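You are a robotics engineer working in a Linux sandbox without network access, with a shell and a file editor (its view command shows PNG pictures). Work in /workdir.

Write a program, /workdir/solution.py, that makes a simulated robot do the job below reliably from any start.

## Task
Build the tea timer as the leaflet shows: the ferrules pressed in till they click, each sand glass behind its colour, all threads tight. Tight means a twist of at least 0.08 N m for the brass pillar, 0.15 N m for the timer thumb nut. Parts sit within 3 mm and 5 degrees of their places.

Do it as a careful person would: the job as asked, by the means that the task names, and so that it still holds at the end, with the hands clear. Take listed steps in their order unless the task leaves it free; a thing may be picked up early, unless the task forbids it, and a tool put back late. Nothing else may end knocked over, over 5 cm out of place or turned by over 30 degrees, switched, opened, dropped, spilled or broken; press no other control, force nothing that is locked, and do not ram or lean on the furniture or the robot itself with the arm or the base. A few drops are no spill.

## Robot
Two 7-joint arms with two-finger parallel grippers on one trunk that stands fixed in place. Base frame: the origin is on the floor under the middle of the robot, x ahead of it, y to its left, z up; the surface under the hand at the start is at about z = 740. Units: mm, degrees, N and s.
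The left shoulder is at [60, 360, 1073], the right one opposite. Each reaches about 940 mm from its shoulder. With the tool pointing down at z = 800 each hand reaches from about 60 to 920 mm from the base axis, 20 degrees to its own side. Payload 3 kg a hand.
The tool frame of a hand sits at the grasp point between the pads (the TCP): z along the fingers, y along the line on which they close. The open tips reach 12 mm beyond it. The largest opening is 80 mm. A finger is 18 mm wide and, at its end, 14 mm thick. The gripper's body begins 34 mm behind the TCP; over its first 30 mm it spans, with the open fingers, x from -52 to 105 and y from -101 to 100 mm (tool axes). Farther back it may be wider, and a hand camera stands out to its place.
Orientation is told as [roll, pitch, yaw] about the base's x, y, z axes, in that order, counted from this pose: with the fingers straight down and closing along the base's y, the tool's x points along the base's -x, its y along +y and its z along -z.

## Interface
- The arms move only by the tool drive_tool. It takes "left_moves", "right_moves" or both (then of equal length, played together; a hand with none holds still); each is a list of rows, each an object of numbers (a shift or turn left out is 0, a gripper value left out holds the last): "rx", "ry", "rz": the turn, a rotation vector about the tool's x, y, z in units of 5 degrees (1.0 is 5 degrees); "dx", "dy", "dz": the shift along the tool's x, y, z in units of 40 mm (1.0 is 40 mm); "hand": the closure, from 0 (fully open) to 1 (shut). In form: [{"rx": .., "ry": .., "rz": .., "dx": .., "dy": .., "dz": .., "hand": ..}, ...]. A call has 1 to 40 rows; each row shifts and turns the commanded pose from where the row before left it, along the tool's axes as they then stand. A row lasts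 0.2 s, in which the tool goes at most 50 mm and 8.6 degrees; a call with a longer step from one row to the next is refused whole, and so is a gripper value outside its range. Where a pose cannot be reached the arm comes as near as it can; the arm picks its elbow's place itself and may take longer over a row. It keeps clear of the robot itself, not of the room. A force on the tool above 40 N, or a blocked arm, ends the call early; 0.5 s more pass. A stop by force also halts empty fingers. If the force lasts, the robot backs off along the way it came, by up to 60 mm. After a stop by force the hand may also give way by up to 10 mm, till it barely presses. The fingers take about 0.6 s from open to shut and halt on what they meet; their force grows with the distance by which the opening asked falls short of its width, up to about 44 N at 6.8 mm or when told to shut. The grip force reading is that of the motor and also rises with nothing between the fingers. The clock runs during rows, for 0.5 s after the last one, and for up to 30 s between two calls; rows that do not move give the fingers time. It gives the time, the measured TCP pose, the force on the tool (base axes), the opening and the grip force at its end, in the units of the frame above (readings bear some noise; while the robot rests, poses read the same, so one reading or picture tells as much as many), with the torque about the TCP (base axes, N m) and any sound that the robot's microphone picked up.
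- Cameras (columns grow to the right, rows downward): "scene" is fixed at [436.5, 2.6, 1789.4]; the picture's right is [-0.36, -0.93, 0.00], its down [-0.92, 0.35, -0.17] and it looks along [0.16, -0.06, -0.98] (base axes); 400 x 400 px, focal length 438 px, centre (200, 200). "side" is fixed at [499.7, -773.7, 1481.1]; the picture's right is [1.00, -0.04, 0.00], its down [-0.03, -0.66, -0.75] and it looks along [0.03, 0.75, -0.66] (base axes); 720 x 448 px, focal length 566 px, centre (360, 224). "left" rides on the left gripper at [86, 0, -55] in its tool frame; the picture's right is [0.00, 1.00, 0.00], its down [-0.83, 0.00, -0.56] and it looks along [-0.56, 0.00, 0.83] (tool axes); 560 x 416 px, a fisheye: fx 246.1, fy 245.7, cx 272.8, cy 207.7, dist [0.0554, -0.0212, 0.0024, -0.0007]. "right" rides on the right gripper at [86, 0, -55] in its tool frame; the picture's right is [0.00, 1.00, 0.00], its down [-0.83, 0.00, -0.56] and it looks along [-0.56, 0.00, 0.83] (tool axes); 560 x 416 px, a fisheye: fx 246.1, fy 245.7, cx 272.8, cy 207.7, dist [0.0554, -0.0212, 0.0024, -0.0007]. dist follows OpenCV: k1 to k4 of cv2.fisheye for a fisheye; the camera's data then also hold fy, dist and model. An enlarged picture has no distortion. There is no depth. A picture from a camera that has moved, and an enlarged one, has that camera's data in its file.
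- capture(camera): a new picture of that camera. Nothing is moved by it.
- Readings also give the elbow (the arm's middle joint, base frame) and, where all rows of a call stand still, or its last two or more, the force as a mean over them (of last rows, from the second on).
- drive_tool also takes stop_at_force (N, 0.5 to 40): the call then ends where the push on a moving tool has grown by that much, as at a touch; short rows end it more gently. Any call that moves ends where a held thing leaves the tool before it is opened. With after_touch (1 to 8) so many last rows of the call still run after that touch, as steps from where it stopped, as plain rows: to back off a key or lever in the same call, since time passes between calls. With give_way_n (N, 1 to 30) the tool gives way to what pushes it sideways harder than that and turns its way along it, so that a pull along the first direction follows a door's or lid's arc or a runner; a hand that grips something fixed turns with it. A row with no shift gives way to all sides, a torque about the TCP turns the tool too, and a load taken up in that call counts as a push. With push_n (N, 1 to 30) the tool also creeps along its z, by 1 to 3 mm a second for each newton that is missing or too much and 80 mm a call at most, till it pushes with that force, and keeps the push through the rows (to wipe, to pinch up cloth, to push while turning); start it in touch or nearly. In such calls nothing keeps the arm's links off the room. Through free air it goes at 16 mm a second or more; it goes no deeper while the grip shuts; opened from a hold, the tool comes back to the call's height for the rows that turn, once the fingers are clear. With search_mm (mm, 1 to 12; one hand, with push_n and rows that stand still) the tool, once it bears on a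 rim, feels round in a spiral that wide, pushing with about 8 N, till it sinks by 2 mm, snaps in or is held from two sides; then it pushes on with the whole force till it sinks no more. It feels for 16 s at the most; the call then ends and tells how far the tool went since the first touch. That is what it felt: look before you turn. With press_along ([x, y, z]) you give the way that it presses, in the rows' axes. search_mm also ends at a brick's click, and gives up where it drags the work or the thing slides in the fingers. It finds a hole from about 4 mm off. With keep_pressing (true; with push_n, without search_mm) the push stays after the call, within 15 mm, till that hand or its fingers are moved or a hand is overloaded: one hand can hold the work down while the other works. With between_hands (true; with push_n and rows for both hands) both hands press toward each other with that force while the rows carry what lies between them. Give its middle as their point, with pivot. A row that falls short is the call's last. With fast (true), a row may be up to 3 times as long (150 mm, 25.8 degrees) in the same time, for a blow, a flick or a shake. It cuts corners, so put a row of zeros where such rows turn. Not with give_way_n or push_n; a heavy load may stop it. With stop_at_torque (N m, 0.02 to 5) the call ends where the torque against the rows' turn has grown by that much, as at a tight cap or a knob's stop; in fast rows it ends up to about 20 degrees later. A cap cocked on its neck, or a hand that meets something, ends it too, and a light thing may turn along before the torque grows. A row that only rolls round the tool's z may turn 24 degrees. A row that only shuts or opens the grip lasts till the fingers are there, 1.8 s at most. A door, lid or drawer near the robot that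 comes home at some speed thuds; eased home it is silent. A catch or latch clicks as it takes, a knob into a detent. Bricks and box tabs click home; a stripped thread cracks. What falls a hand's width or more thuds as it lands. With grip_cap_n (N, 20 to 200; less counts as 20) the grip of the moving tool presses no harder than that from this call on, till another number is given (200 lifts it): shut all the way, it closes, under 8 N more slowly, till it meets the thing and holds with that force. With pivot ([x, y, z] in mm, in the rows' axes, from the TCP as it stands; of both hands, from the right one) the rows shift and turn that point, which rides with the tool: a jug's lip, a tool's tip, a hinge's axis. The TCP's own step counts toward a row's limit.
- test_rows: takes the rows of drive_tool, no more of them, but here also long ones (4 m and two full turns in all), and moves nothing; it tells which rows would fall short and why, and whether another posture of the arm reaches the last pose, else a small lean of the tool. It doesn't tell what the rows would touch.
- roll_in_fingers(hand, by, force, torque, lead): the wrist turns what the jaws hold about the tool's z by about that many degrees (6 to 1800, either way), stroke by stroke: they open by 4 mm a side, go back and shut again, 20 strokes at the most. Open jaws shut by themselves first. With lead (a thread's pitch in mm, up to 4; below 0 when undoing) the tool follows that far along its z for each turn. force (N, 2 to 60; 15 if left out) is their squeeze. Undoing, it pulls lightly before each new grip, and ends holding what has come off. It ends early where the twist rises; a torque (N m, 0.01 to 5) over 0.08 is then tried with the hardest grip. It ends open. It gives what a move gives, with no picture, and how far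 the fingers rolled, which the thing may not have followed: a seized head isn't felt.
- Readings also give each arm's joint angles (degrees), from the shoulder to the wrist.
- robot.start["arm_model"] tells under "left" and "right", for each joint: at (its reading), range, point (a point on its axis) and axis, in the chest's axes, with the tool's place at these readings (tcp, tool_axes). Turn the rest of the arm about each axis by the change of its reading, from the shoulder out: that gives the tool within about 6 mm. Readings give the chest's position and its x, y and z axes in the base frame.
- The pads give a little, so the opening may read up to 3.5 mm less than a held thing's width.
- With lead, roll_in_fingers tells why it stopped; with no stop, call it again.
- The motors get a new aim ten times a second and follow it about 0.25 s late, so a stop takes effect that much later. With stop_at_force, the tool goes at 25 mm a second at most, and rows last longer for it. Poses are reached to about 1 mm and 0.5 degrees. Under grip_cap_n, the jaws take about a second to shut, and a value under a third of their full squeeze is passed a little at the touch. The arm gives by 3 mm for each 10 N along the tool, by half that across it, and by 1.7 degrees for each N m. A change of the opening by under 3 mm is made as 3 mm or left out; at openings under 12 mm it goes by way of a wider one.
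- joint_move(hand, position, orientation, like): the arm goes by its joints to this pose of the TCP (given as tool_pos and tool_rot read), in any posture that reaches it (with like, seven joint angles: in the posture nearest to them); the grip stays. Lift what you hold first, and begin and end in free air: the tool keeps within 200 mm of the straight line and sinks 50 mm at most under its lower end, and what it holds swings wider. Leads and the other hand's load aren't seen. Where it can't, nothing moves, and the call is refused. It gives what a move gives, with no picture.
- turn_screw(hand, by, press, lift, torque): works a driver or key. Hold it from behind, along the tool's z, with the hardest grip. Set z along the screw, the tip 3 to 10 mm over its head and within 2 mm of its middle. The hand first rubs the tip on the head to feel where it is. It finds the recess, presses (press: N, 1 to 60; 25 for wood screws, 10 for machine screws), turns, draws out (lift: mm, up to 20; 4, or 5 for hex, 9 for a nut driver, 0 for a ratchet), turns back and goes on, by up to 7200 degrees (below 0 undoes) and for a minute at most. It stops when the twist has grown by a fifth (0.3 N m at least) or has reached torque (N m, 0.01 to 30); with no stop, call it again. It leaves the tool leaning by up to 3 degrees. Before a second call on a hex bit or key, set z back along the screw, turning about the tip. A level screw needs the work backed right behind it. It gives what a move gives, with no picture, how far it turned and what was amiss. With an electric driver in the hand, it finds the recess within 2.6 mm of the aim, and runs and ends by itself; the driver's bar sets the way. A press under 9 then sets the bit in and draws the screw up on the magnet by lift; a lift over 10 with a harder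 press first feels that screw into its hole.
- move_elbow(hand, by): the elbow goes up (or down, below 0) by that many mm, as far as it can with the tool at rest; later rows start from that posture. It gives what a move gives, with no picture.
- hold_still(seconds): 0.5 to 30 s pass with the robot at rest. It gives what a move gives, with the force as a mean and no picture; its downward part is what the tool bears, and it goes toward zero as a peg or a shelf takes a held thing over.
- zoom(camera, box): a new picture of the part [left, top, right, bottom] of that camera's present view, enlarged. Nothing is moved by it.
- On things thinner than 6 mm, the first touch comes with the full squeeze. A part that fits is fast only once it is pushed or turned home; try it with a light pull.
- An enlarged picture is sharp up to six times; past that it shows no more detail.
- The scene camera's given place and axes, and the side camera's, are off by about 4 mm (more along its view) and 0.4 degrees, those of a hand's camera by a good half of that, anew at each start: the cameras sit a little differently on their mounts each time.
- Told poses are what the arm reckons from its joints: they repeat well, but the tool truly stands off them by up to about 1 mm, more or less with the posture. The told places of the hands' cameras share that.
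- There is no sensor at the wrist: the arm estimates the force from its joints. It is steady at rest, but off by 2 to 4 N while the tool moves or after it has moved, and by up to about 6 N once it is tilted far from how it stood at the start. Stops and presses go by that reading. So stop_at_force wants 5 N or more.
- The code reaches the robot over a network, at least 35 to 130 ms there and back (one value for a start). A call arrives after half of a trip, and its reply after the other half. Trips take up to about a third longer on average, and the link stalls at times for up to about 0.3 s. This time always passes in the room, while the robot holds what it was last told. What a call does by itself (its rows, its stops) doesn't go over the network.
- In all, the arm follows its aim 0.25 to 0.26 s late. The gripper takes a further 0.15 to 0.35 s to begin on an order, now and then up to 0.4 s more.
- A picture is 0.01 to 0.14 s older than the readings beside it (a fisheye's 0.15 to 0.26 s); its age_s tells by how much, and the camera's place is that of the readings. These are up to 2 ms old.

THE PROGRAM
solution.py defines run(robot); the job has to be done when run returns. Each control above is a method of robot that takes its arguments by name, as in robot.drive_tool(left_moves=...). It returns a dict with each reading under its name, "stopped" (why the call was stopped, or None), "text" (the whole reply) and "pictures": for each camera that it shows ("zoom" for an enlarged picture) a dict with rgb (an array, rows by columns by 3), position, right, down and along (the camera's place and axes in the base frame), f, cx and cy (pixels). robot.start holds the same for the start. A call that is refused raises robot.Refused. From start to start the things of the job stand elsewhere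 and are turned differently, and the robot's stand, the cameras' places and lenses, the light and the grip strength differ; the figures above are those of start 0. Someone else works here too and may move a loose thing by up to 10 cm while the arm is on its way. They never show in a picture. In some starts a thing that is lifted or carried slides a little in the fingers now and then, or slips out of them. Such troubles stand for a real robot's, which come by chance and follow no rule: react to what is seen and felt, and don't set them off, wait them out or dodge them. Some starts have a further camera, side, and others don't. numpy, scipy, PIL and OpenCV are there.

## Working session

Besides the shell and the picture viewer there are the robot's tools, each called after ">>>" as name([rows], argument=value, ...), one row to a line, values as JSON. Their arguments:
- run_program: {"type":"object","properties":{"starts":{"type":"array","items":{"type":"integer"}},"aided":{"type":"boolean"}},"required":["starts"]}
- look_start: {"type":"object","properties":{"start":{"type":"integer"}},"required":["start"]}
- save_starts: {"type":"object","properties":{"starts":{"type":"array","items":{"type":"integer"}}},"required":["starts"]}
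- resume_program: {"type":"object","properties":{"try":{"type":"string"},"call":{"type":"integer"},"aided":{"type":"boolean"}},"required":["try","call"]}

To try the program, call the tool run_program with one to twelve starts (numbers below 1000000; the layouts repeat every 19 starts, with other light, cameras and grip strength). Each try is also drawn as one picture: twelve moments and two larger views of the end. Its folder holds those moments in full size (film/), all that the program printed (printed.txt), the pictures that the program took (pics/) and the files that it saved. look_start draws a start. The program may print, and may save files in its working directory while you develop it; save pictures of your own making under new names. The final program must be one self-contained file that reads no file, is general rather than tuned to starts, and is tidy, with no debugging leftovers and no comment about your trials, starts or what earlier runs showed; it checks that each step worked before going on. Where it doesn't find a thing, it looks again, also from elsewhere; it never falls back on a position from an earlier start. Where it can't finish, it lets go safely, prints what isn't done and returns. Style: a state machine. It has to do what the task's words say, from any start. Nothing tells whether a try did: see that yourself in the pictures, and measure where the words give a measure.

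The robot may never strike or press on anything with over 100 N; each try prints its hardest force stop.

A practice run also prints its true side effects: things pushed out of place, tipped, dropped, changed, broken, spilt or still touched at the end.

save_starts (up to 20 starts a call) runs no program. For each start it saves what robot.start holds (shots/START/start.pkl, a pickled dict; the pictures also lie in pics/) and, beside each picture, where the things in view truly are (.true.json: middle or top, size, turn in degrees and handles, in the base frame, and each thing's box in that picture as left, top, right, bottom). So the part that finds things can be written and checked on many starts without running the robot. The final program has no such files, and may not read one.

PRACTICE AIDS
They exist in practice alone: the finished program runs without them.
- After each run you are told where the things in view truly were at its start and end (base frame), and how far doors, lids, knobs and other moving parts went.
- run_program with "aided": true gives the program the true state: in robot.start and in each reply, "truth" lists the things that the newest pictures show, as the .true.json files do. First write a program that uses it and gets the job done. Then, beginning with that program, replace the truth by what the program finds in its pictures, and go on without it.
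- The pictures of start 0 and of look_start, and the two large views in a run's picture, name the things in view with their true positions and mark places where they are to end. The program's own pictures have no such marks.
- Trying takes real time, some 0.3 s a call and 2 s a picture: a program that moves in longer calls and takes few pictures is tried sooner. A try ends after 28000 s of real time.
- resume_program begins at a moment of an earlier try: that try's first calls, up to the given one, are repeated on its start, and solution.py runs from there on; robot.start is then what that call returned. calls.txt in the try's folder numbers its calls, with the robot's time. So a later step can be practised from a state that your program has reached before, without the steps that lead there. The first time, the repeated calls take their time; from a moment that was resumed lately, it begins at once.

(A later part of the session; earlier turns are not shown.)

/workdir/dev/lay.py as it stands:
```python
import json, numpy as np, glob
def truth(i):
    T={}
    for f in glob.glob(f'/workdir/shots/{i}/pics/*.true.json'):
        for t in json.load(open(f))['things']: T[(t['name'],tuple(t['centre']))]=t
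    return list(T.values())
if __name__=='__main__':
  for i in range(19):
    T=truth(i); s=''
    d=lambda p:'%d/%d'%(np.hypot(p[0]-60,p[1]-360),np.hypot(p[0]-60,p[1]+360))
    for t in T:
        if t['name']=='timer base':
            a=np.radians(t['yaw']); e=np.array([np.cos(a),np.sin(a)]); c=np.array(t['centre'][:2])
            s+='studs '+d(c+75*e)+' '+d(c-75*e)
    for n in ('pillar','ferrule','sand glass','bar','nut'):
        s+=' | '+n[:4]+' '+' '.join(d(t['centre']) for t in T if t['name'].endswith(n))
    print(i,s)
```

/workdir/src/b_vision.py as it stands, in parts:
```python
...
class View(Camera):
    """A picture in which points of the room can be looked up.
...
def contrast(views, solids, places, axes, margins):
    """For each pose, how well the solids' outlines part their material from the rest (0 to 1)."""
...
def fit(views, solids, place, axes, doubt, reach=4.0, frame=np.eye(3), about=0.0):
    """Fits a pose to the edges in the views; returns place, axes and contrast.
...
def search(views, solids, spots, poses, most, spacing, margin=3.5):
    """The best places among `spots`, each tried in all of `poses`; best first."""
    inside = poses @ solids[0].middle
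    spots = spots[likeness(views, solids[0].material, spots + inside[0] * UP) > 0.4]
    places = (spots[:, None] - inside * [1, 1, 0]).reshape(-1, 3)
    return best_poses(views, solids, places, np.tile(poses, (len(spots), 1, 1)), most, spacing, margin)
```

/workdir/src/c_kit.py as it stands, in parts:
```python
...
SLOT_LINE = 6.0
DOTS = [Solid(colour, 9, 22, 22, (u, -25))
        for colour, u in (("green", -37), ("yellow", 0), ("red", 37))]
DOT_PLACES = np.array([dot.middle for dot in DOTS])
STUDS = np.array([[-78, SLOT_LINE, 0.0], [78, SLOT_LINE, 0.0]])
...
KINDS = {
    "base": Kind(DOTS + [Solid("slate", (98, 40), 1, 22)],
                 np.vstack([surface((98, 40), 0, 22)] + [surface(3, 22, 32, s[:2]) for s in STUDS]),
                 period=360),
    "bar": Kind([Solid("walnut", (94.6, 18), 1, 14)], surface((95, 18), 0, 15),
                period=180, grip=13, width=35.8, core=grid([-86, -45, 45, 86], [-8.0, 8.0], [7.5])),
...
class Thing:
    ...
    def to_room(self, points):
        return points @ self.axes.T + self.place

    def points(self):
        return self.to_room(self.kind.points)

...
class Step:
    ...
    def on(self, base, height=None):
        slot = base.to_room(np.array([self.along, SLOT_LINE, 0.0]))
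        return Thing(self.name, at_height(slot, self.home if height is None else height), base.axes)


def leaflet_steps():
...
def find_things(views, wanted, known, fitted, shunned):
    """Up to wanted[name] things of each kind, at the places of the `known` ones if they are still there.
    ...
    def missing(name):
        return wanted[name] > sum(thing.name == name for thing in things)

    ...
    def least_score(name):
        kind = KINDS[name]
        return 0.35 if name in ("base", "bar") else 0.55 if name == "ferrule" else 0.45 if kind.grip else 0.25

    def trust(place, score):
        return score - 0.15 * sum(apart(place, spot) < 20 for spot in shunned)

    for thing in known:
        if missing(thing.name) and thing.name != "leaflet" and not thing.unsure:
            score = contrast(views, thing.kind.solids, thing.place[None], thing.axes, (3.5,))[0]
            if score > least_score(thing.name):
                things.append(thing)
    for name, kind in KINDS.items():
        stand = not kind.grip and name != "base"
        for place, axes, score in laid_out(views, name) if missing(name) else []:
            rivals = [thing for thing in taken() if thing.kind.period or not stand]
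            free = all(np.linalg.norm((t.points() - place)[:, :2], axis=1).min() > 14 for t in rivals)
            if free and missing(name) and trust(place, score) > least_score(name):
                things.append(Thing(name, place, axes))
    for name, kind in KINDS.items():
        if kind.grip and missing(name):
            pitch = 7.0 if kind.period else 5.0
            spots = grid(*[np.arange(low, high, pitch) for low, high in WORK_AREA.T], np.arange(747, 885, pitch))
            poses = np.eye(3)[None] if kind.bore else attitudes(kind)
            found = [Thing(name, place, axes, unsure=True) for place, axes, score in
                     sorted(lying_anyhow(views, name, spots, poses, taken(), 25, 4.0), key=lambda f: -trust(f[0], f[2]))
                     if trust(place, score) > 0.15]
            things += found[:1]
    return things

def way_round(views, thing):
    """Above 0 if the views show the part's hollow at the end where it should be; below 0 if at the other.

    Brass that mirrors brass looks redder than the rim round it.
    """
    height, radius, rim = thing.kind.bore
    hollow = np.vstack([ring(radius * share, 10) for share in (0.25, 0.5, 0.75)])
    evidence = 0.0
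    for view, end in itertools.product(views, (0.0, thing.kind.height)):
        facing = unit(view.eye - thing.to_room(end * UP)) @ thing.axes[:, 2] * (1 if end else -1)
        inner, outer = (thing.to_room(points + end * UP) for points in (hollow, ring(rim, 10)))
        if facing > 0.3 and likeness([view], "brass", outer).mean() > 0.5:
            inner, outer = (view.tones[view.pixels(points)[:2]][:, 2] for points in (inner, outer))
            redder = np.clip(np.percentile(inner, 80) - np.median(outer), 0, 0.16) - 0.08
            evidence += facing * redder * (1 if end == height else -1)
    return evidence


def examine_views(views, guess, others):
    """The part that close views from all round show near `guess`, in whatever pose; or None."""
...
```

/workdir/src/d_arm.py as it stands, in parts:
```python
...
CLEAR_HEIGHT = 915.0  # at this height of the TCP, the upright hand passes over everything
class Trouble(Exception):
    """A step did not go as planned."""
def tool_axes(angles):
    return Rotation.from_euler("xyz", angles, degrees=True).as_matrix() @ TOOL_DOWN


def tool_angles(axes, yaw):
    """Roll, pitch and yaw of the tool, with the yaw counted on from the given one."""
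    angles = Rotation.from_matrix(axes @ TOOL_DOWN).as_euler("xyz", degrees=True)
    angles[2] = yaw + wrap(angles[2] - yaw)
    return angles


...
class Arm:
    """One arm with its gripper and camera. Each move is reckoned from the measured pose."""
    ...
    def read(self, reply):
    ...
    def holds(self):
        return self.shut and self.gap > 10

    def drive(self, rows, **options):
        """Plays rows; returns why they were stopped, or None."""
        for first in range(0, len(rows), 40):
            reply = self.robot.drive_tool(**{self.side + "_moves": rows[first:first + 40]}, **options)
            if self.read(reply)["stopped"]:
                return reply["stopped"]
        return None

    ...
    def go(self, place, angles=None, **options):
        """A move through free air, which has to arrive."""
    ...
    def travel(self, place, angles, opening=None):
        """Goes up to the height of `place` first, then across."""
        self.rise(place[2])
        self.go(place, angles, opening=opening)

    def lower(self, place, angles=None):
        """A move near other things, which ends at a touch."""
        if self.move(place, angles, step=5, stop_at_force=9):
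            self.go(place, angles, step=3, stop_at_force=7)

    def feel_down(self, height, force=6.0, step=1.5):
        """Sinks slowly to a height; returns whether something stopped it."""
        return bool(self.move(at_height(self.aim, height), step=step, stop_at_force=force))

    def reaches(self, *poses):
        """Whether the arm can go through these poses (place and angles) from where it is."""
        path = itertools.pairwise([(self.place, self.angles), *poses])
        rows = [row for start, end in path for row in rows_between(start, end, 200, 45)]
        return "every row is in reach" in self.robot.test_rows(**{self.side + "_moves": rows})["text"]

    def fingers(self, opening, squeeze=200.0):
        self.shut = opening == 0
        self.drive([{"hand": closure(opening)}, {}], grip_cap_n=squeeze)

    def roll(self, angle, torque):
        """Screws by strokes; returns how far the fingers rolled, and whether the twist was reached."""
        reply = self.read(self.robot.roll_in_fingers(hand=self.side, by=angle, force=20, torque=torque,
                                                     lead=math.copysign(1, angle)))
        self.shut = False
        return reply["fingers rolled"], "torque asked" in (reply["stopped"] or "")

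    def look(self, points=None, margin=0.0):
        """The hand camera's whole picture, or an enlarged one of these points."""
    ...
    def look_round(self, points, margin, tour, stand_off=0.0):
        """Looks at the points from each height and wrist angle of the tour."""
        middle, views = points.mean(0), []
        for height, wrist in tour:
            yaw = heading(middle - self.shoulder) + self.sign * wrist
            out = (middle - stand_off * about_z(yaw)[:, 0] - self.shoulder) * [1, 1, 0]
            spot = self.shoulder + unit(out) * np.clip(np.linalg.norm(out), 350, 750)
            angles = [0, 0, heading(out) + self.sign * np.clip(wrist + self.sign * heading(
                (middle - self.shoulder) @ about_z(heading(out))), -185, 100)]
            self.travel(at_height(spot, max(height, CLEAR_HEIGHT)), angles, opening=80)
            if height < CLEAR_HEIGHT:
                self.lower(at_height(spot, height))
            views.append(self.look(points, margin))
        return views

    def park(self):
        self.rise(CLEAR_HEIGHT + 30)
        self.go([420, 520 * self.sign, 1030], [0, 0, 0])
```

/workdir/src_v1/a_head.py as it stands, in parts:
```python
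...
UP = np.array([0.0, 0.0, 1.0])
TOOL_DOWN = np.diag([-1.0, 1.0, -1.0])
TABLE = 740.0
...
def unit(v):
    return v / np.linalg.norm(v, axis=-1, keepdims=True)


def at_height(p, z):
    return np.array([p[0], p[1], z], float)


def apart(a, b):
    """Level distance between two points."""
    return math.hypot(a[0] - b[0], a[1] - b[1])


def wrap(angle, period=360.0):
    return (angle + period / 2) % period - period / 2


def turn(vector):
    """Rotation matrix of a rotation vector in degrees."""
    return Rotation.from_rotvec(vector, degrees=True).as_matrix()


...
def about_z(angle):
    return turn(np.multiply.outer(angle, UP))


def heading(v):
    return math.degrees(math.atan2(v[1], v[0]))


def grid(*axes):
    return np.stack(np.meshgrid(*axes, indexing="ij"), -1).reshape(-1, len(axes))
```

```bash
cd /workdir/src
python - <<'E'
import re
s=open('d_arm.py').read()
s=s.replace("return self.shut and self.gap > 10","return self.shut and self.gap > 3")
s=s.replace('''            if self.read(reply)["stopped"]:
                return reply["stopped"]
''','''            stopped = self.read(reply)["stopped"]
            if stopped and "left the tool" in stopped:
                raise Trouble(f"the part slipped out of the {self.side} hand")
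            if stopped:
                return stopped
''')
s=s.replace('''            angles = [0, 0, heading(out) + self.sign * np.clip(wrist + self.sign * heading(
                (middle - self.shoulder) @ about_z(heading(out))), -185, 100)]
''','''            angles = [0, 0, heading(out) + self.sign * np.clip(self.sign * (yaw - heading(out)), -185, 100)]
''')
s=s.replace('''        self.shut = False
        return reply["fingers rolled"]''','''        self.shut, self.aim, self.aim_angles = False, self.place, self.angles
        return reply["fingers rolled"]''')
open('d_arm.py','w').write(s)

s=open('c_kit.py').read()
s=s.replace('''        if missing(thing.name) and thing.name != "leaflet" and not thing.unsure:
            score = contrast(views, thing.kind.solids, thing.place[None], thing.axes, (3.5,))[0]
            if score > least_score(thing.name):
''','''        if missing(thing.name) and thing.name != "leaflet":
            score = contrast(views, thing.kind.solids, thing.place[None], thing.axes, (3.5,))[0]
            if thing.unsure or score > least_score(thing.name):
''')
s=s.replace("things.append(Thing(name, place, axes))\n    for name, kind in KINDS.items():\n        if kind.grip and missing","things.append(Thing(name, place, axes, unsure=bool(known and kind.bore)))\n    for name, kind in KINDS.items():\n        if kind.grip and missing")
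s=s.replace('''def way_round(views, thing):''','''def base_seen(view, guess):
    """The base as the view shows it near `guess`, by its dots; or None."""
    place, axes, score = max((fit([view], DOTS, guess.place, guess.axes, [5, 5, 0, 0, 0, 3], reach)
                              for reach in (3, 9)), key=lambda result: result[2])
    return Thing("base", place, axes) if score > 0.35 else None


def standing_seen(view, guess):
    """The loose part as the view shows it near `guess`; or None."""
    kind, turns = guess.kind, bool(guess.kind.period)
    if guess.examined:
        place, axes, score = fit([view], kind.whole, guess.place, guess.axes, [1, 1, 0.5, 0, 0, turns], 3)
        return Thing(guess.name, place, axes, examined=True) if score > 0.25 else None
    steps = np.arange(-16, 17, 2.0)
    poses = about_z(np.arange(-8, 9, 2.0) if turns else np.zeros(1)) @ guess.axes
    for place, axes, _ in search([view], kind.solids, guess.place + grid(steps, steps, [0.0]), poses, 1, 0, 2.0):
        place, axes, score = fit([view], kind.solids, place, axes, [3, 3, 0.7, 0, 0, 2 * turns], 3)
        if score > 0.4:
            return Thing(guess.name, place, axes)
    return None


def held_seen(view, guess):
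    """The part in the hand as its camera shows it, slid and swung as it may be; or None."""
    kind, (tcp, tool, _) = guess.kind, view.hand
    spin = 0.5 * bool(kind.period)
    kept = fit([view], kind.held, guess.place, guess.axes, [1, 0.6, 1, 0.5, 2, spin], 3, tool, kind.grip)
    slides = grid(np.arange(-6, 7, 2.0), np.arange(-6, 15, 2.0), np.arange(-30, 31, 3.0))
    swings = turn(np.multiply.outer(slides[:, 2], tool[:, 1]))
    places = tcp + swings @ (guess.place - tcp) + slides[:, :2] @ tool.T[[0, 2]]
    best = np.argmax(contrast([view], kind.held, places, swings @ guess.axes, (1.0, 2.5)))
    slid = fit([view], kind.held, places[best], swings[best] @ guess.axes, [2, 0.6, 2, 0.5, 3, spin], 3, tool, kind.grip)
    place, axes, score = slid if slid[2] > kept[2] + 0.08 else kept
    return Thing(guess.name, place, axes) if score > 0.3 else None


def sunk_seen(view, step, base):
    """The part in the step's slot, at the height at which the view shows it; or None."""
    kind = KINDS[step.name]
    doubt = [0.4, 0.4, 4, 0.5, 0.5, 0.3 * bool(kind.period)]
    place, axes, score = max((fit([view], kind.sunk, step.on(base, height).place, base.axes, doubt, 3)
                              for height in np.arange(step.home, step.entry + 4, 4.0)),
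                             key=lambda result: result[2])
    return Thing(step.name, place, axes) if score > 0.35 else None


def way_round(views, thing):''')
open('c_kit.py','w').write(s)
E
cat > e_plan.py <<'E'


# ---------------------------------------------------------------- planning

LEAST_REACH, EASY_REACH, FULL_REACH = 235.0, 665.0, 702.0  # from the shoulder to the wrist
BASE_REACH = 840.0   # an arm works on the base only if that stands this near to its shoulder
FINGER_PLAY = 14.0   # how much wider than a part the fingers open round it
TIP_ROOM = 17.5      # the least height of a tilted hand's TCP above what the part lies on
LOOK_RISE = 75.0     # how far above its grip a standing part is looked at
HOVER = 15.0         # how far above its slot a held part waits while the base is looked at
CARRY_HEIGHT = 903.0  # the hand and what it holds travel above this
SOCKET_GRIP = 60.5   # the opening at which the fingertips fit into the outer sockets
TIGHT_SPOT = 30.0    # a cost above this calls for another way
BY_WAY_OF_TABLE = 200.0  # the cost of a grasp with which a part can only be moved, not fitted


def hand_boxes(opening):
    """The hand as boxes (low and high corner) in the tool's axes."""
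    boxes = [[(-52, -16, -82), (-30, 16, -45)], [(72, -14, -86), (112, 14, -48)],
             [(28, -5, -100), (80, 5, -68)], [(-48, -48, -260), (48, 48, -110)]]
    for x, low, high in ((20, -50, -34), (24, -70, -50), (29, -115, -70)):
        boxes.append([(-x, -102, low), (x, 102, high)])
    y = opening / 2
    for width, low, high in ((14, -22, 12), (25, -34, -22)):
        boxes += [[(-9, y, low), (9, y + width, high)], [(-9, -y - width, low), (9, -y, high)]]
    return np.array(boxes, float)


def hand_depth(axes, opening):
    """How far the hand reaches below its TCP."""
    return -(hand_boxes(opening) * axes[..., None, None, 2, :]).min(-2).sum(-1).min(-1)


def cloud(things):
    return np.vstack([np.zeros((0, 3))] + [thing.points() for thing in things])


def crowding(places, axes, opening, obstacles):
    """For each pose of the hand, a cost of being near things; infinite for touching them."""
    spread = 150 + np.ptp(places, axis=0).max() + 130 * np.abs(axes[:, :2, 2]).max()
    near = obstacles[np.linalg.norm((obstacles - places.mean(0))[:, :2], axis=1) < spread]
    local = (near[near[:, 2] > places[:, 2].min() - 60] - places[:, None]) @ axes
    cost = np.where(places[:, 2] - hand_depth(axes, opening) < TABLE + 0.5, np.inf, 0.0)
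    for low, high in hand_boxes(opening):
        outside = np.maximum(np.abs(local - (low + high) / 2) - (high - low) / 2, 0)
        gap = np.sqrt((outside ** 2).sum(-1).min(-1, initial=1e4))
        cost += np.where(gap < 2.0, np.inf, 12 * np.exp(-gap / 4))
    return cost


def straining(arm, places, axes, yaws):
    """For each pose, a cost of being near the arm's limits; infinite for being beyond them."""
    out = places - arm.shoulder
    x, y, z = np.einsum("nij,ni->jn", axes, out)
    distance = np.hypot(z - 207, np.hypot(x, y) - 88)
    roughly = yaws - np.degrees(np.arctan2(out[:, 1], out[:, 0]))
    wrist = arm.sign * (roughly + wrap(np.degrees(np.arctan2(-y, -x)) - roughly))
    allowed = (distance < FULL_REACH) & (distance > LEAST_REACH) & (wrist > -192) & (wrist < 102)
    return np.where(allowed, np.maximum(distance - EASY_REACH, 0) / 8 + np.abs(wrist + 20) / 300, np.inf)


def hiding(places, axes, targets, obstacles):
    """For each pose of the hand, a cost of the targets that its camera cannot see."""
    eyes, count = places + axes @ [86.0, 0.0, -55.0], 0
    for target in targets:
        near = obstacles - target
        near = near[(near[:, 2] > 3) & (np.linalg.norm(near, axis=1) < 220)]
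        along = unit(eyes - target) @ near.T
        count = count + ((along > 0) & ((near ** 2).sum(1) - along ** 2 < 10.0 ** 2)).any(1)
    return 1.5 * count ** 2


@dataclass
class Hold:
    """How a part sits in a hand: its foot and its axes, in the tool's axes."""
    foot: np.ndarray
    axes: np.ndarray

    @classmethod
    def planned(cls, kind, tilt=0.0, shift=0.0):
        level = tool_axes([0, -tilt, 0])
        return cls(-np.array([shift, 0, kind.grip]) @ level, level.T)

    def poses(self, thing, yaws):
        """The tool's places and axes that hold the part as `thing` stands, at about these yaws."""
        spin = yaws - thing.yaw
        if thing.kind.period:
            spin = spin - wrap(spin, thing.kind.period)
        axes = thing.axes @ about_z(spin) @ self.axes.T
        return thing.place - axes @ self.foot, axes

    def pose(self, thing, yaw):
        place, axes = self.poses(thing, yaw)
        return place, tool_angles(axes, yaw)


@dataclass
class Plan:
    """An arm's pose and opening for taking hold of a thing, and the hold that comes of it."""
    cost: float
    arm: Arm
    thing: Thing
    hold: Hold
    place: np.ndarray
    angles: np.ndarray
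    opening: float

    def follow(self, thing):
        """Moves the grasp to where the thing has turned out to be."""
        self.thing.place, self.thing.axes = thing.place, thing.axes
        self.place, self.angles = self.hold.pose(thing, self.angles[2])


def plan_hold(arm, hold, thing, others, looks=(), play=FINGER_PLAY):
    """The best way for an arm to hold `thing` where it stands; its cost is infinite if there is none.

    Each of the `looks` is a rise of the hand, points to be seen from there, and further things in the way.
    """
    period, opening, obstacles = thing.kind.period, thing.kind.width + play, cloud(others)
    yaws = thing.yaw + (np.arange(-3, 4) * period if period else np.arange(-460, 461, 5.0))
    places, axes = hold.poses(thing, yaws)
    cost = straining(arm, places, axes, yaws)
    able = np.isfinite(cost)
    if able.any():
        cost[able] += crowding(places[able], axes[able], opening, obstacles)
        for rise, sights, screens in looks:
            cost[able] += hiding(places[able] + rise * UP, axes[able], sights, np.vstack([obstacles, cloud(screens)]))
    return Plan(cost.min(), arm, thing, hold, *hold.pose(thing, yaws[cost.argmin()]), opening)


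def waiting(step, base, height):
    """Where a held part waits above its slot while the base is looked at. The bar would hide the dots there."""
    part = step.on(base, height)
    part.place += base.axes[:, 1] * (55 if step.name == "bar" else 0)
    return part


def plan_slot(arm, hold, step, base, others):
    """The best way to hold a part in its slot, with the dots in view on the way down."""
    looks = [(height - step.landed, base.to_room(DOT_PLACES), [waiting(step, base, height)])
             for height in (CARRY_HEIGHT, step.entry + HOVER)]
    plan = plan_hold(arm, hold, step.on(base, step.landed), others, looks)
    plan.cost += 0 if apart(arm.shoulder, base.place) < BASE_REACH else math.inf
    return plan


def cheapest(plans):
    return min((plan for plan in plans if plan.cost < math.inf), key=lambda plan: plan.cost, default=None)


def plan_transfer(arms, step, base, loose, fitted):
    """The best part, arm and grasp for a step, or None. The tool tilts only if it has to."""
    parts, plans = [thing for thing in loose if thing.name == step.name], []
    for play, tilt in itertools.product((FINGER_PLAY, 7), (0, 12, -12, 22, -22, 32, -32)):
        for thing, arm in itertools.product(parts, arms):
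            others = [t for t in loose if t is not thing] + [base] + fitted
            for shift in (0, 25, -25, 50, -50) if thing.kind.period else (0,):
                hold = Hold.planned(thing.kind, tilt, shift)
                plan = plan_hold(arm, hold, thing, others, [(LOOK_RISE, thing.middle[None], [])], play)
                plan.cost += abs(tilt) / 4 + abs(shift) / 8 + 2 * (FINGER_PLAY - play)
                if plan.cost < min((p.cost for p in plans), default=math.inf):
                    plan.cost += min(plan_slot(arm, hold, step, base, others).cost, BY_WAY_OF_TABLE)
                    plans.append(plan)
        if plans and cheapest(plans).cost < TIGHT_SPOT:
            break
    return cheapest(plans)


def plan_visit(arms, step, base, others):
    """The best way to work on a part in its slot from straight above, or None; earlier arms come first."""
    part = step.on(base, step.landed)
    sights = np.vstack([base.to_room(DOT_PLACES), part.to_room(part.kind.height * UP)])
    plans = [plan_hold(arm, Hold.planned(part.kind), part, others, [(LOOK_RISE, sights, [part])])
             for arm in arms if apart(arm.shoulder, base.place) < BASE_REACH]
    for rank, plan in enumerate(plans):
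        plan.cost += 1.5 * rank
    return cheapest(plans)


def rescue_ways(thing):
    """Yaw and tilt of a hand that takes a fallen part, and the swing that then rights it, or none."""
    along, lean = heading(thing.axes[:, 2]), thing.lean
    all_round = np.arange(0, 360, 15.0)
    if thing.kind.slender:
        swing, yaws = min(lean, 100), (along, along + 180)
        ways = [(along, more - swing / 2, swing) for more in (0, -5, 5)]
    else:
        swing, yaws = min(lean, 74), along + all_round
        ways = [way for yaw in (all_round if lean > 170 else [along])
                for way in ((yaw, -swing * 50 / 74, swing), (yaw + 180, swing * 24 / 74, -swing))]
    return ways + [(yaw, tilt, 0) for yaw in yaws for tilt in (0, -20, 20)]


def plan_rescues(arms, thing, others):
    """Ways to right a fallen part, or else to bring it into the open; best first.

    The hold of each tells how the part is to be set down.
    """
    kind, obstacles, plans = thing.kind, cloud(others), []
    body = thing.points() - thing.middle
    for (yaw, tilt, swing), higher in itertools.product(rescue_ways(thing), (0, 3, 6)):
        axes, stance = tool_axes([0, -tilt, yaw]), tool_axes([0, -tilt - swing, yaw])
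        below = (body @ axes @ stance.T)[:, 2].min()
        before, after = TIP_ROOM + body[:, 2].min() + higher, TIP_ROOM + below
        cos, sin = math.cos(math.radians(swing)), math.sin(math.radians(swing))
        offset = (kind.grip - kind.height / 2) * thing.axes[:, 2] * (kind.slender and swing != 0)
        offset[2] = max(offset[2], before, after * cos)
        if swing and not kind.slender:
            offset += max(after - offset[2] * cos, 0) / sin * about_z(yaw)[:, 0]
        place, yaws = thing.middle + offset, wrap(yaw) + np.array([-360, 0, 360])
        opening = kind.width + FINGER_PLAY if swing or kind.slender else 42
        cost = crowding(place[None], axes[None], opening, obstacles)[0] + 4 * higher
        cost += 0 if swing else 60 + abs(tilt) / 4 + abs(wrap(yaw - heading(thing.axes[:, 2]), 180)) / 10
        hold = Hold(below * stance[2] - offset @ axes, stance.T @ about_z(yaw))
        for arm in arms:
            strain = straining(arm, np.tile(place, (3, 1)), np.tile(axes, (3, 1, 1)), yaws)
            angles = np.array([0, -tilt, yaws[strain.argmin()]])
            plans.append(Plan(cost + strain.min() + apart(arm.shoulder, place) / 100,
                              arm, thing, hold, place, angles, opening))
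    return sorted((plan for plan in plans if plan.cost < math.inf), key=lambda plan: plan.cost)


def plan_rests(arms, arm, hold, name, others):
    """Ways to set a held part down on the open table, within easy reach of both arms; best first."""
    kind, obstacles = KINDS[name], cloud(others)[:, :2]
    options = []
    for x, y, yaw in grid(np.arange(420, 701, 20.0), np.arange(-340, 341, 20.0), np.arange(0, kind.period or 1, 30.0)):
        thing = Thing(name, np.array([x, y, TABLE]), about_z(yaw), unsure=True)
        line = thing.to_room(np.outer((-1, -0.5, 0, 0.5, 1), [kind.points[:, 0].max(), 0, 0]))[:, None, :2]
        room = np.linalg.norm(obstacles - line, axis=-1).min()
        near, far = apart(arm.shoulder, thing.place), max(apart(a.shoulder, thing.place) for a in arms)
        if room > 35:
            options.append((max(abs(near - 520) - 60, 0) / 3 + max(far - 700, 0) / 4 - min(room, 110), thing))
    for _, thing in sorted(options, key=lambda option: option[0])[:60]:
        plan = plan_hold(arm, hold, thing, others)
        if plan.cost < TIGHT_SPOT:
            yield plan


def can_build(arms, steps, base, loose):
    """Whether every step has room and reach, with the base standing there."""
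    loose, fitted = [thing for thing in loose if not thing.unsure], []
    for step in steps:
        if not plan_visit(arms, step, base, loose + [base] + fitted):
            return False
        if any(thing.name == step.name for thing in loose):
            plan = plan_transfer(arms, step, base, loose, fitted)
            if plan is None or plan.cost > TIGHT_SPOT + 8:
                return False
            loose.remove(plan.thing)
        fitted.append(step.on(base))
    return True


def plan_base_move(arms, steps, base, loose):
    """The nearest place for the base at which the timer can be built.

    Returns the arm, its yaw, the base at its new place and how high to lift it; or None.
    """
    obstacles = cloud(loose)
    moves = grid(np.arange(-240, 100, 12.0), np.arange(-204, 205, 12.0), np.arange(-90, 91, 10.0))
    studs = STUDS @ about_z(base.yaw + moves[:, 2]).transpose(0, 2, 1) + (base.place + moves * [1, 1, 0])[:, None]
    reach = np.min([np.linalg.norm((studs - arm.shoulder)[..., :2], axis=-1) for arm in arms], axis=0)
    moves = moves[reach.max(1) < 765]
    moves = moves[np.argsort(np.hypot(moves[:, 0], moves[:, 1]) + 2 * np.abs(moves[:, 2]))]

    def moved(move):
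        return Thing("base", base.place + [move[0], move[1], 0], about_z(move[2]) @ base.axes)

    def top_under(thing, margin):
        local = np.abs((obstacles - thing.place) @ thing.axes)
        return obstacles[(local[:, :2] < np.add((98, 40), margin)).all(1), 2].max(initial=TABLE)

    options = []
    for move in (m for m in moves if top_under(moved(m), 14) == TABLE):
        way = [moved(move * share) for share in np.linspace(0, 1, 9)]
        lift = max(top_under(thing, 5) for thing in way[1:]) - TABLE + 6
        places = np.array([thing.to_room(np.array([0, SLOT_LINE, 27.0])) for thing in way])
        for arm, side in itertools.product(arms, (-270, -90, 90, 270)) if lift < 32 else ():
            yaws = base.yaw + side + np.linspace(0, move[2], 9)
            axes = about_z(yaws) @ TOOL_DOWN
            cost = straining(arm, places, axes, yaws).max()
            if cost < math.inf:
                cost += crowding(places, axes, SOCKET_GRIP, obstacles).max()
                cost += math.hypot(*move[:2]) + 2 * abs(move[2]) + 40 * (lift > 6)
            if cost < math.inf:
                options.append((cost, arm, yaws[0], way[-1], lift))
        if len(options) > 400:
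            break
    tried = []
    for _, arm, yaw, goal, lift in sorted(options, key=lambda option: option[0]):
        if len(tried) < 12 and all(np.abs(goal.to_room(STUDS) - studs).max() > 20 for studs in tried):
            if can_build(arms, steps, goal, loose):
                return arm, yaw, goal, lift
            tried.append(goal.to_room(STUDS))
    return None
E
cat > f_job.py <<'E'


# ---------------------------------------------------------------- the job

class State(enum.Enum):
    SURVEY = enum.auto()
    CALIBRATE = enum.auto()
    MOVE_BASE = enum.auto()
    CHOOSE = enum.auto()
    EXAMINE = enum.auto()
    RESCUE = enum.auto()
    FIND = enum.auto()
    GRASP = enum.auto()
    ALIGN = enum.auto()
    INSERT = enum.auto()
    INSPECT = enum.auto()
    SCREW = enum.auto()
    PRESS = enum.auto()
    RECOVER = enum.auto()
    FINISH = enum.auto()
    END = enum.auto()


SURVEY_SPOTS = ((430, 260), (680, 300), (600, 40))
MOST_TROUBLES = 10  # in one step of the leaflet
MOST_STATES = 120   # in one step of the leaflet
# Where a part is tried beside its slot's middle, along the tool's x and y. The camera is least sure of x.
BESIDE = sorted(grid(np.arange(-3, 4.0), 0.9 * np.arange(-2, 3)), key=lambda p: math.hypot(p[0], 1.5 * p[1]))[1:21]


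class Builder:
    """The state machine: each state is a method that returns the next state."""

    def __init__(self, robot):
        self.robot = robot
        self.arms = [Arm(robot, side) for side in ("right", "left")]
        self.steps = leaflet_steps()
        self.base, self.loose, self.shunned = None, [], []
        self.arm = self.plan = self.hold = self.stray = None
        self.surveys = self.base_moves = self.troubles = self.states = self.misses = self.clicks = 0
        self.fastened = self.in_slot = False

    def run(self):
        state = State.SURVEY
        while state is not State.END:
            self.states += 1
            try:
                following = getattr(self, state.name.lower())()
            except (Trouble, self.robot.Refused) as trouble:
                print(f"{state.name.lower()}: {trouble}")
                self.troubles += 1
                following = State.RECOVER
            given_up = self.troubles > MOST_TROUBLES or self.states > MOST_STATES
            state = State.END if state is State.FINISH else State.FINISH if given_up else following

    # What is known

    @property
    def step(self):
        return next((step for step in self.steps if not step.done), None)

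    def fitted(self, base=None):
        return [step.on(base or self.base) for step in self.steps if step.done]

    def others(self, thing=None):
        return [t for t in self.loose if t is not thing] + [self.base] + self.fitted()

    def held(self):
        arm = self.arm
        return Thing(self.plan.thing.name, arm.place + arm.axes @ self.hold.foot, arm.axes @ self.hold.axes)

    def carry_height(self, angles):
        """The TCP's height at which the hand and its load pass over everything while turning to these angles."""
        path = tool_axes(np.linspace(self.arm.angles, angles, 5))
        depth = hand_depth(path, self.arm.gap).max()
        if self.hold is not None:
            depth = max(depth, -(path[:, 2] @ self.hold.foot).min())
        return CARRY_HEIGHT + depth

    # Shared moves

    def use(self, arm):
        """Gives the table to one arm."""
        if self.arm not in (None, arm):
            self.arm.park()
        self.arm = arm

    def go_above(self, place, angles, opening=None):
        self.arm.travel(at_height(place, max(place[2], self.carry_height(angles))), angles, opening)

    def look_at_plan(self):
        """Brings the open hand to where its camera sees the planned grasp."""
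        plan = self.plan
        self.use(plan.arm)
        self.go_above(plan.place + LOOK_RISE * UP, plan.angles, plan.opening)
        self.arm.lower(plan.place + LOOK_RISE * UP)

    def close_in(self):
        """Brings the open hand down round the thing of the plan."""
        self.arm.lower(self.plan.place + 32 * UP, self.plan.angles)
        self.arm.lower(self.plan.place)

    def lift(self):
        self.loose = [thing for thing in self.loose if thing is not self.plan.thing]
        self.arm.rise(self.arm.place[2] + 26, step=4)
        self.arm.rise(self.carry_height(self.arm.angles), step=20)

    def bring(self, part, yaw):
        """Brings the held part to stand as `part` does, correcting till its foot is just there."""
        arm = self.arm
        arm.lower(*self.hold.pose(part, yaw))
        for _ in range(3):
            miss = part.place - self.held().place
            if math.hypot(*miss[:2]) > 0.2:
                arm.lower(arm.place + miss, arm.angles)

    def check_grip(self):
        if abs(self.arm.gap - self.plan.thing.kind.width) > 2.2:
            raise Trouble(f"the {self.plan.thing.name} is not in the fingers")

    def let_go(self, play=FINGER_PLAY):
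        self.arm.fingers(self.arm.gap + play)
        self.hold = None

    def set_down(self):
        """Stands the held part on the open table."""
        arm, self.in_slot = self.arm, False
        arm.rise(self.carry_height(arm.angles), step=15)
        for plan in plan_rests(self.arms, arm, self.hold, self.plan.thing.name, self.others()):
            above = at_height(plan.place, self.carry_height(plan.angles))
            if arm.reaches((above, plan.angles), (plan.place, plan.angles)):
                self.go_above(plan.place, plan.angles)
                arm.lower(plan.place + 12 * UP)
                for _ in range(2):
                    if arm.place[2] > plan.place[2] + 1:
                        arm.feel_down(plan.place[2] - 4, force=5, step=1.0)
                self.let_go(24)
                self.loose.append(plan.thing)
                arm.rise(arm.place[2] + 30, step=6)
                return
        raise Trouble("there is no room to set the part down")

    def free_hand(self):
        """Sets down or lets go of what the working hand has, and raises it."""
        arm = self.arm
        if arm is not None:
            arm.drive([{}] * 3)
            if self.hold is not None and arm.holds:
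                self.set_down()
            elif arm.shut:
                self.let_go()
            self.hold = None
            arm.rise(CLEAR_HEIGHT, step=12)

    def measure_base(self, extra=()):
        """Looks at the base from where the hand is; returns the view, which also holds `extra`."""
        view = self.arm.look(np.vstack([self.base.to_room(DOT_PLACES), *extra]), 18)
        base = base_seen(view, self.base)
        if base is None:
            raise Trouble("the base is not where it was")
        self.base = base
        return view

    def measure_hold(self):
        """Looks at how the part sits in the fingers."""
        arm = self.arm
        view = arm.look(self.held().points(), 10)
        part = held_seen(view, self.held())
        if part is None:
            raise Trouble(f"the {self.plan.thing.name} is not seen in the hand")
        self.hold = Hold((part.place - arm.place) @ arm.axes, arm.axes.T @ part.axes)

    # States

    def survey(self):
        """Looks over the table from above, each time from other places."""
        shift = 45 * about_z(self.surveys * 137.0)[:, 0] * bool(self.surveys)
        self.surveys += 1
        for arm in self.arms:
            arm.park()
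        views = [View(self.robot.capture(camera="scene")["pictures"]["scene"])]
        for arm in self.arms:
            for x, y in SURVEY_SPOTS:
                arm.go(shift + [x, y * arm.sign, 1010], [0, 0, shift[0] / 2], opening=80)
                views.append(arm.look())
            arm.park()
        self.arm = None
        placed = [step for step in self.steps if step.done or self.in_slot and step is self.step]
        wanted = {name: kind.count - sum(step.name == name for step in placed) for name, kind in KINDS.items()}
        things = find_things(views, wanted, [self.base] + self.loose if self.base else [],
                             lambda base: [step.on(base) for step in placed], self.shunned)
        if not any(thing.name == "base" for thing in things):
            raise Trouble("the base is not seen")
        self.base = next(thing for thing in things if thing.name == "base")
        self.loose = [thing for thing in things if thing is not self.base]
        return State.CALIBRATE

    def calibrate(self):
        """Finds how the camera sits on each hand that can reach the base, from looks at the dots all round."""
        for arm in sorted(self.arms, key=lambda arm: -apart(arm.shoulder, self.base.place)):
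            if not arm.calibrated and apart(arm.shoulder, self.base.place) < BASE_REACH + 5:
                dots, near = self.base.to_room(DOT_PLACES), cloud(self.others())
                near = near[np.linalg.norm((near - dots[1])[:, :2], axis=1) < 170]
                low = np.clip(near[:, 2].max() + 25, 850, CLEAR_HEIGHT)
                self.use(arm)
                views = arm.look_round(dots, 24, [(960, 5), (low, 95), (low, 5), (low, -85), (low, -175), (960, -175)])
                mount, base, error = calibrate(views, self.base)
                if error > 0.5:
                    raise Trouble("the base's dots were not seen clearly")
                arm.mount, arm.calibrated, self.base = mount, True, base
        if self.in_slot:
            return State.INSPECT
        if self.steps[0].done or self.base_moves >= 3 or can_build(self.arms, self.steps, self.base, self.loose):
            return State.CHOOSE
        return State.MOVE_BASE

    def move_base(self):
        """Lifts the base by its outer sockets to where the arms have room and reach."""
        self.base_moves += 1
        move = plan_base_move(self.arms, self.steps, self.base, self.loose)
        if move is None:
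            return State.CHOOSE
        arm, yaw, goal, lift = move
        side, middle = yaw - self.base.yaw, np.array([0, SLOT_LINE, 28.0])
        self.use(arm)
        self.go_above(self.base.to_room(middle), [0, 0, yaw], SOCKET_GRIP)
        arm.lower(self.base.to_room(middle) + 50 * UP)
        self.measure_base()
        grip = self.base.to_room(middle)
        arm.lower(grip + 16 * UP, [0, 0, yaw + wrap(self.base.yaw + side - yaw)])
        arm.lower(grip + 10 * UP)
        arm.feel_down(grip[2] - 4)
        if arm.place[2] > grip[2] + 1:
            raise Trouble("the fingertips missed the sockets")
        arm.go(arm.place + 0.5 * UP)
        arm.fingers(0)
        height = arm.place[2]
        try:
            if abs(arm.gap - 52.3) > 2.5:
                raise Trouble("the base is not in the fingers")
            arm.rise(height + lift + 4, step=4)
            angles = arm.angles + [0, 0, wrap(goal.yaw - self.base.yaw)]
            arm.move(at_height(goal.to_room(middle), arm.aim[2]), angles, step=5, stop_at_force=12)
        finally:
            arm.move(at_height(arm.place, height - 3), [0, 0, arm.angles[2]], step=1.5, stop_at_force=10)
            arm.fingers(SOCKET_GRIP)
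        arm.rise(height + 40, step=10)
        return State.SURVEY

    def choose(self):
        """Sees to stray parts first; then plans the next step of the leaflet."""
        if self.step is None:
            return State.FINISH
        for self.stray in self.loose:
            if self.stray.unsure:
                return State.EXAMINE
            if self.stray.kind.grip and not self.stray.kind.period and self.stray.lean > 20:
                return State.RESCUE
        self.plan = plan_transfer(self.arms, self.step, self.base, self.loose, self.fitted())
        if self.plan is None:
            raise Trouble(f"no {self.step.name} is seen within reach")
        self.misses, self.fastened, self.clicks = 0, False, sum(arm.clicks for arm in self.arms)
        return State.FIND

    def examine(self):
        """Looks at a stray part from all round, to learn how it lies."""
        guess = self.stray
        self.use(min(self.arms, key=lambda arm: apart(arm.shoulder, guess.place) - 80 * arm.calibrated))
        height = max(CLEAR_HEIGHT, guess.middle[2] + 150)
        self.loose.remove(guess)
        views = self.arm.look_round(guess.points(), 36, [(height, wrist) for wrist in (95, 5, -85, -175)], 64)
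        thing = examine_views(views, guess, self.others())
        if thing is None:
            self.shunned.append(guess.middle)
            raise Trouble(f"no {guess.name} lies where one was thought to be")
        self.loose.append(thing)
        return State.CHOOSE

    def rescue(self):
        """Takes a fallen part with a tilted hand, and sets it down with the hand tilted the other way."""
        thing = self.stray
        for plan in plan_rescues(self.arms, thing, self.others(thing))[:30]:
            self.use(plan.arm)
            self.arm.rise(CLEAR_HEIGHT)
            above = at_height(plan.place, max(plan.place[2] + 32, self.carry_height(plan.angles)))
            if self.arm.reaches((above, plan.angles), (plan.place, plan.angles)):
                break
        else:
            self.loose.remove(thing)
            raise Trouble(f"the fallen {thing.name} cannot be reached")
        self.plan, thing.unsure = plan, True
        self.arm.travel(above, plan.angles, plan.opening)
        self.close_in()
        self.arm.fingers(0, thing.kind.squeeze)
        if not self.arm.holds:
            raise Trouble(f"the fallen {thing.name} is not in the fingers")
        self.hold = plan.hold
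        upright = (self.arm.axes @ plan.hold.axes)[:, 2] @ thing.axes[:, 2] > 0.99
        self.lift()
        if upright and thing.kind.slender:
            self.measure_hold()
        self.set_down()
        return State.CHOOSE

    def find(self):
        """Goes above the part and measures where it stands."""
        guess = self.plan.thing
        self.look_at_plan()
        thing = standing_seen(self.arm.look(guess.points(), 22), guess)
        if thing is None:
            guess.unsure = True
            return State.CHOOSE
        moved = apart(thing.place, guess.place)
        self.plan.follow(thing)
        return State.CHOOSE if moved > 9 else State.GRASP

    def grasp(self):
        """Takes the part and lifts it clear."""
        arm, plan = self.arm, self.plan
        self.close_in()
        foot = (plan.thing.place - arm.place) @ arm.axes * [1, 0, 1]
        arm.fingers(0, plan.thing.kind.squeeze)
        self.check_grip()
        self.hold = Hold(foot, plan.hold.axes)
        self.lift()
        self.check_grip()
        return State.ALIGN

    def align(self):
        """Carries the part above its slot, and measures both."""
        arm, step = self.arm, self.step
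        slot = plan_slot(arm, self.hold, step, self.base, self.others())
        if slot.cost == math.inf:
            raise Trouble(f"this arm cannot bring the {step.name} to its slot")
        yaw = slot.angles[2]
        self.go_above(*self.hold.pose(waiting(step, self.base, step.entry + HOVER), yaw))
        self.check_grip()
        self.measure_base()
        self.measure_hold()
        self.in_slot = True
        arm.lower(*self.hold.pose(waiting(step, self.base, step.entry + HOVER), yaw))
        self.measure_base()
        self.plan.angles = slot.angles
        return State.INSERT

    def insert(self):
        """Lets the part down into its slot; tries again beside it where it stops on the rim."""
        arm, step, yaw = self.arm, self.step, self.plan.angles[2]
        full = step.entry - step.landed
        arm.lower(*self.hold.pose(step.on(self.base, step.entry + 10), yaw))
        for beside in [(0, 0)] + BESIDE[self.misses:self.misses + 4]:
            part = step.on(self.base, step.entry + 4)
            part.place += about_z(yaw)[:, :2] @ beside
            self.bring(part, yaw)
            bottom = arm.place[2] - self.held().place[2] + step.landed
            for _ in range(2):
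                if arm.place[2] > bottom + 2:
                    arm.feel_down(bottom - 3)
            self.check_grip()
            if arm.place[2] - bottom < max(full - 3.5, full / 2):
                self.let_go(self.plan.opening - self.plan.thing.kind.width)
                return State.INSPECT
            arm.rise(bottom + full + 6, step=4)
        self.misses += 4
        if self.misses >= len(BESIDE):
            raise Trouble(f"the {step.name} does not go into its slot")
        return State.ALIGN

    def inspect(self):
        """Looks at the part in its slot, and decides what it still needs."""
        step = self.step
        plan = plan_visit(sorted(self.arms, key=lambda arm: arm is not self.arm), step, self.base, self.others())
        if plan is None:
            raise Trouble(f"the {step.name}'s slot is out of reach")
        self.plan = plan
        self.look_at_plan()
        part = sunk_seen(self.measure_base([plan.thing.points()]), step, self.base)
        if part is None:
            self.in_slot = False
            raise Trouble(f"the {step.name} is not in its slot")
        if part.place[2] > step.landed + 2.5:
            self.in_slot, part.unsure = False, True
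            self.loose.append(part)
            return State.CHOOSE
        plan.follow(step.on(self.base, part.place[2]))
        if step.torque and (not self.fastened or part.place[2] > step.home + 2.8):
            return State.SCREW
        if step.home < step.landed and not self.fastened:
            return State.PRESS
        step.done, self.in_slot, self.troubles, self.states = True, False, 0, 0
        print(f"{step.name} fitted")
        return State.CHOOSE

    def screw(self):
        """Turns a pillar or a nut down till it is tight; one that got tight too high is first turned back."""
        arm, step = self.arm, self.step
        self.close_in()
        arm.fingers(0)
        self.check_grip()
        if self.fastened:
            self.troubles += 1
            arm.roll(-540, 2 * step.torque)
        self.fastened, left = False, 360 * (step.landed - step.home + 2.5)
        while left > 0 and not self.fastened:
            rolled, self.fastened = arm.roll(1800, step.torque)
            left -= max(rolled, 200)
        if not self.fastened:
            raise Trouble(f"the {step.name} does not get tight")
        return State.INSPECT

    def press(self):
        """Presses a ferrule with the shut fingertips, harder each time, till it clicks."""
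        arm, step = self.arm, self.step
        top = step.on(self.base, step.landed + KINDS[step.name].height + 12).place
        arm.fingers(0)
        arm.lower(top + 32 * UP)
        arm.lower(top + 4 * UP)
        for force, pace in ((25, 1.5), (38, 2.0), (40, 5.0)):
            if not self.fastened:
                arm.feel_down(top[2] - 22, force, pace)
                arm.go(top + 4 * UP, step=5)
            self.fastened = sum(arm.clicks for arm in self.arms) > self.clicks
        if not self.fastened:
            raise Trouble("the ferrule did not click")
        return State.INSPECT

    def recover(self):
        """Frees the hand, so that the table can be looked over anew."""
        self.free_hand()
        return State.SURVEY

    def finish(self):
        """Tells what is left undone, and takes the hands away."""
        undone = [step.name for step in self.steps if not step.done]
        print("not done: " + ", ".join(undone) if undone else "the tea timer is built")
        self.free_hand()
        for arm in self.arms:
            arm.park()
        return State.END


def run(robot):
    Builder(robot).run()
E
cat ../dev/lay.py; cat ../dev/x1.py | head -30
```

```text
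import json, numpy as np, glob
def truth(i):
    T={}
    for f in glob.glob(f'/workdir/shots/{i}/pics/*.true.json'):
        for t in json.load(open(f))['things']: T[(t['name'],tuple(t['centre']))]=t
    return list(T.values())
if __name__=='__main__':
  for i in range(19):
    T=truth(i); s=''
    d=lambda p:'%d/%d'%(np.hypot(p[0]-60,p[1]-360),np.hypot(p[0]-60,p[1]+360))
    for t in T:
        if t['name']=='timer base':
            a=np.radians(t['yaw']); e=np.array([np.cos(a),np.sin(a)]); c=np.array(t['centre'][:2])
            s+='studs '+d(c+75*e)+' '+d(c-75*e)
    for n in ('pillar','ferrule','sand glass','bar','nut'):
        s+=' | '+n[:4]+' '+' '.join(d(t['centre']) for t in T if t['name'].endswith(n))
    print(i,s)

def run(robot):
    np.set_printoptions(precision=1, suppress=True, linewidth=200)
    R, L = Arm(robot, 'right'), Arm(robot, 'left')
    rd = Arm.read
    def read(self, reply):
        self.last = reply
        return rd(self, reply)
    Arm.read = read
    def show(a, tag):
        print(tag, a.last['time'], a.place - a.aim, a.last[a.side + '_joint angles'], a.last['stopped'], [l for l in a.last['text'].splitlines() if not l.startswith(('left_', 'right_', 'time', 'chest'))])
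    for a in (R, L): a.park()
    for x, y in SURVEY_SPOTS: L.go([x, y, 1010], [0, 0, 0])
    L.park(); show(L, 'park')
    L.move([505, -101, 960], [0, 0, -41]); show(L, 'move')
    L.drive([{}]); show(L, 'wait')
    L.drive([{}]); show(L, 'wait')
    def rows(a, place, angles, n):
        path = zip(np.linspace(a.aim, place, n + 1), tool_axes(np.linspace(a.angles, angles, n + 1)))
        out = []
        for (p0, r0), (p1, r1) in itertools.pairwise(path):
            values = np.r_[(p1 - p0) @ r0 / 40, turn_vector(r0.T @ r1) / 5]
            out.append(dict(zip(("dx", "dy", "dz", "rx", "ry", "rz"), values.tolist())))
        return out
    for p, an in (([505, -101, 760], [0, 50, -41]), ([900, -101, 760], [0, 0, -41]), ([505, -101, 760], [0, -50, 49]), ([505, -101, 760], [0, 0, 130])):
        r = robot.test_rows(left_moves=rows(L, p, an, 3))
        print({k: v for k, v in r.items() if not k.startswith(('left_', 'right_', 'chest'))})
    for p in ([400, -200, 915], [400, 0, 915], [330, 100, 915], [450, -280, 915]):
        L.move(p, [0, 0, -41]); show(L, 'move %s' % p); L.drive([{}]); show(L, 'wait'); L.adopt()
    L.park()
```

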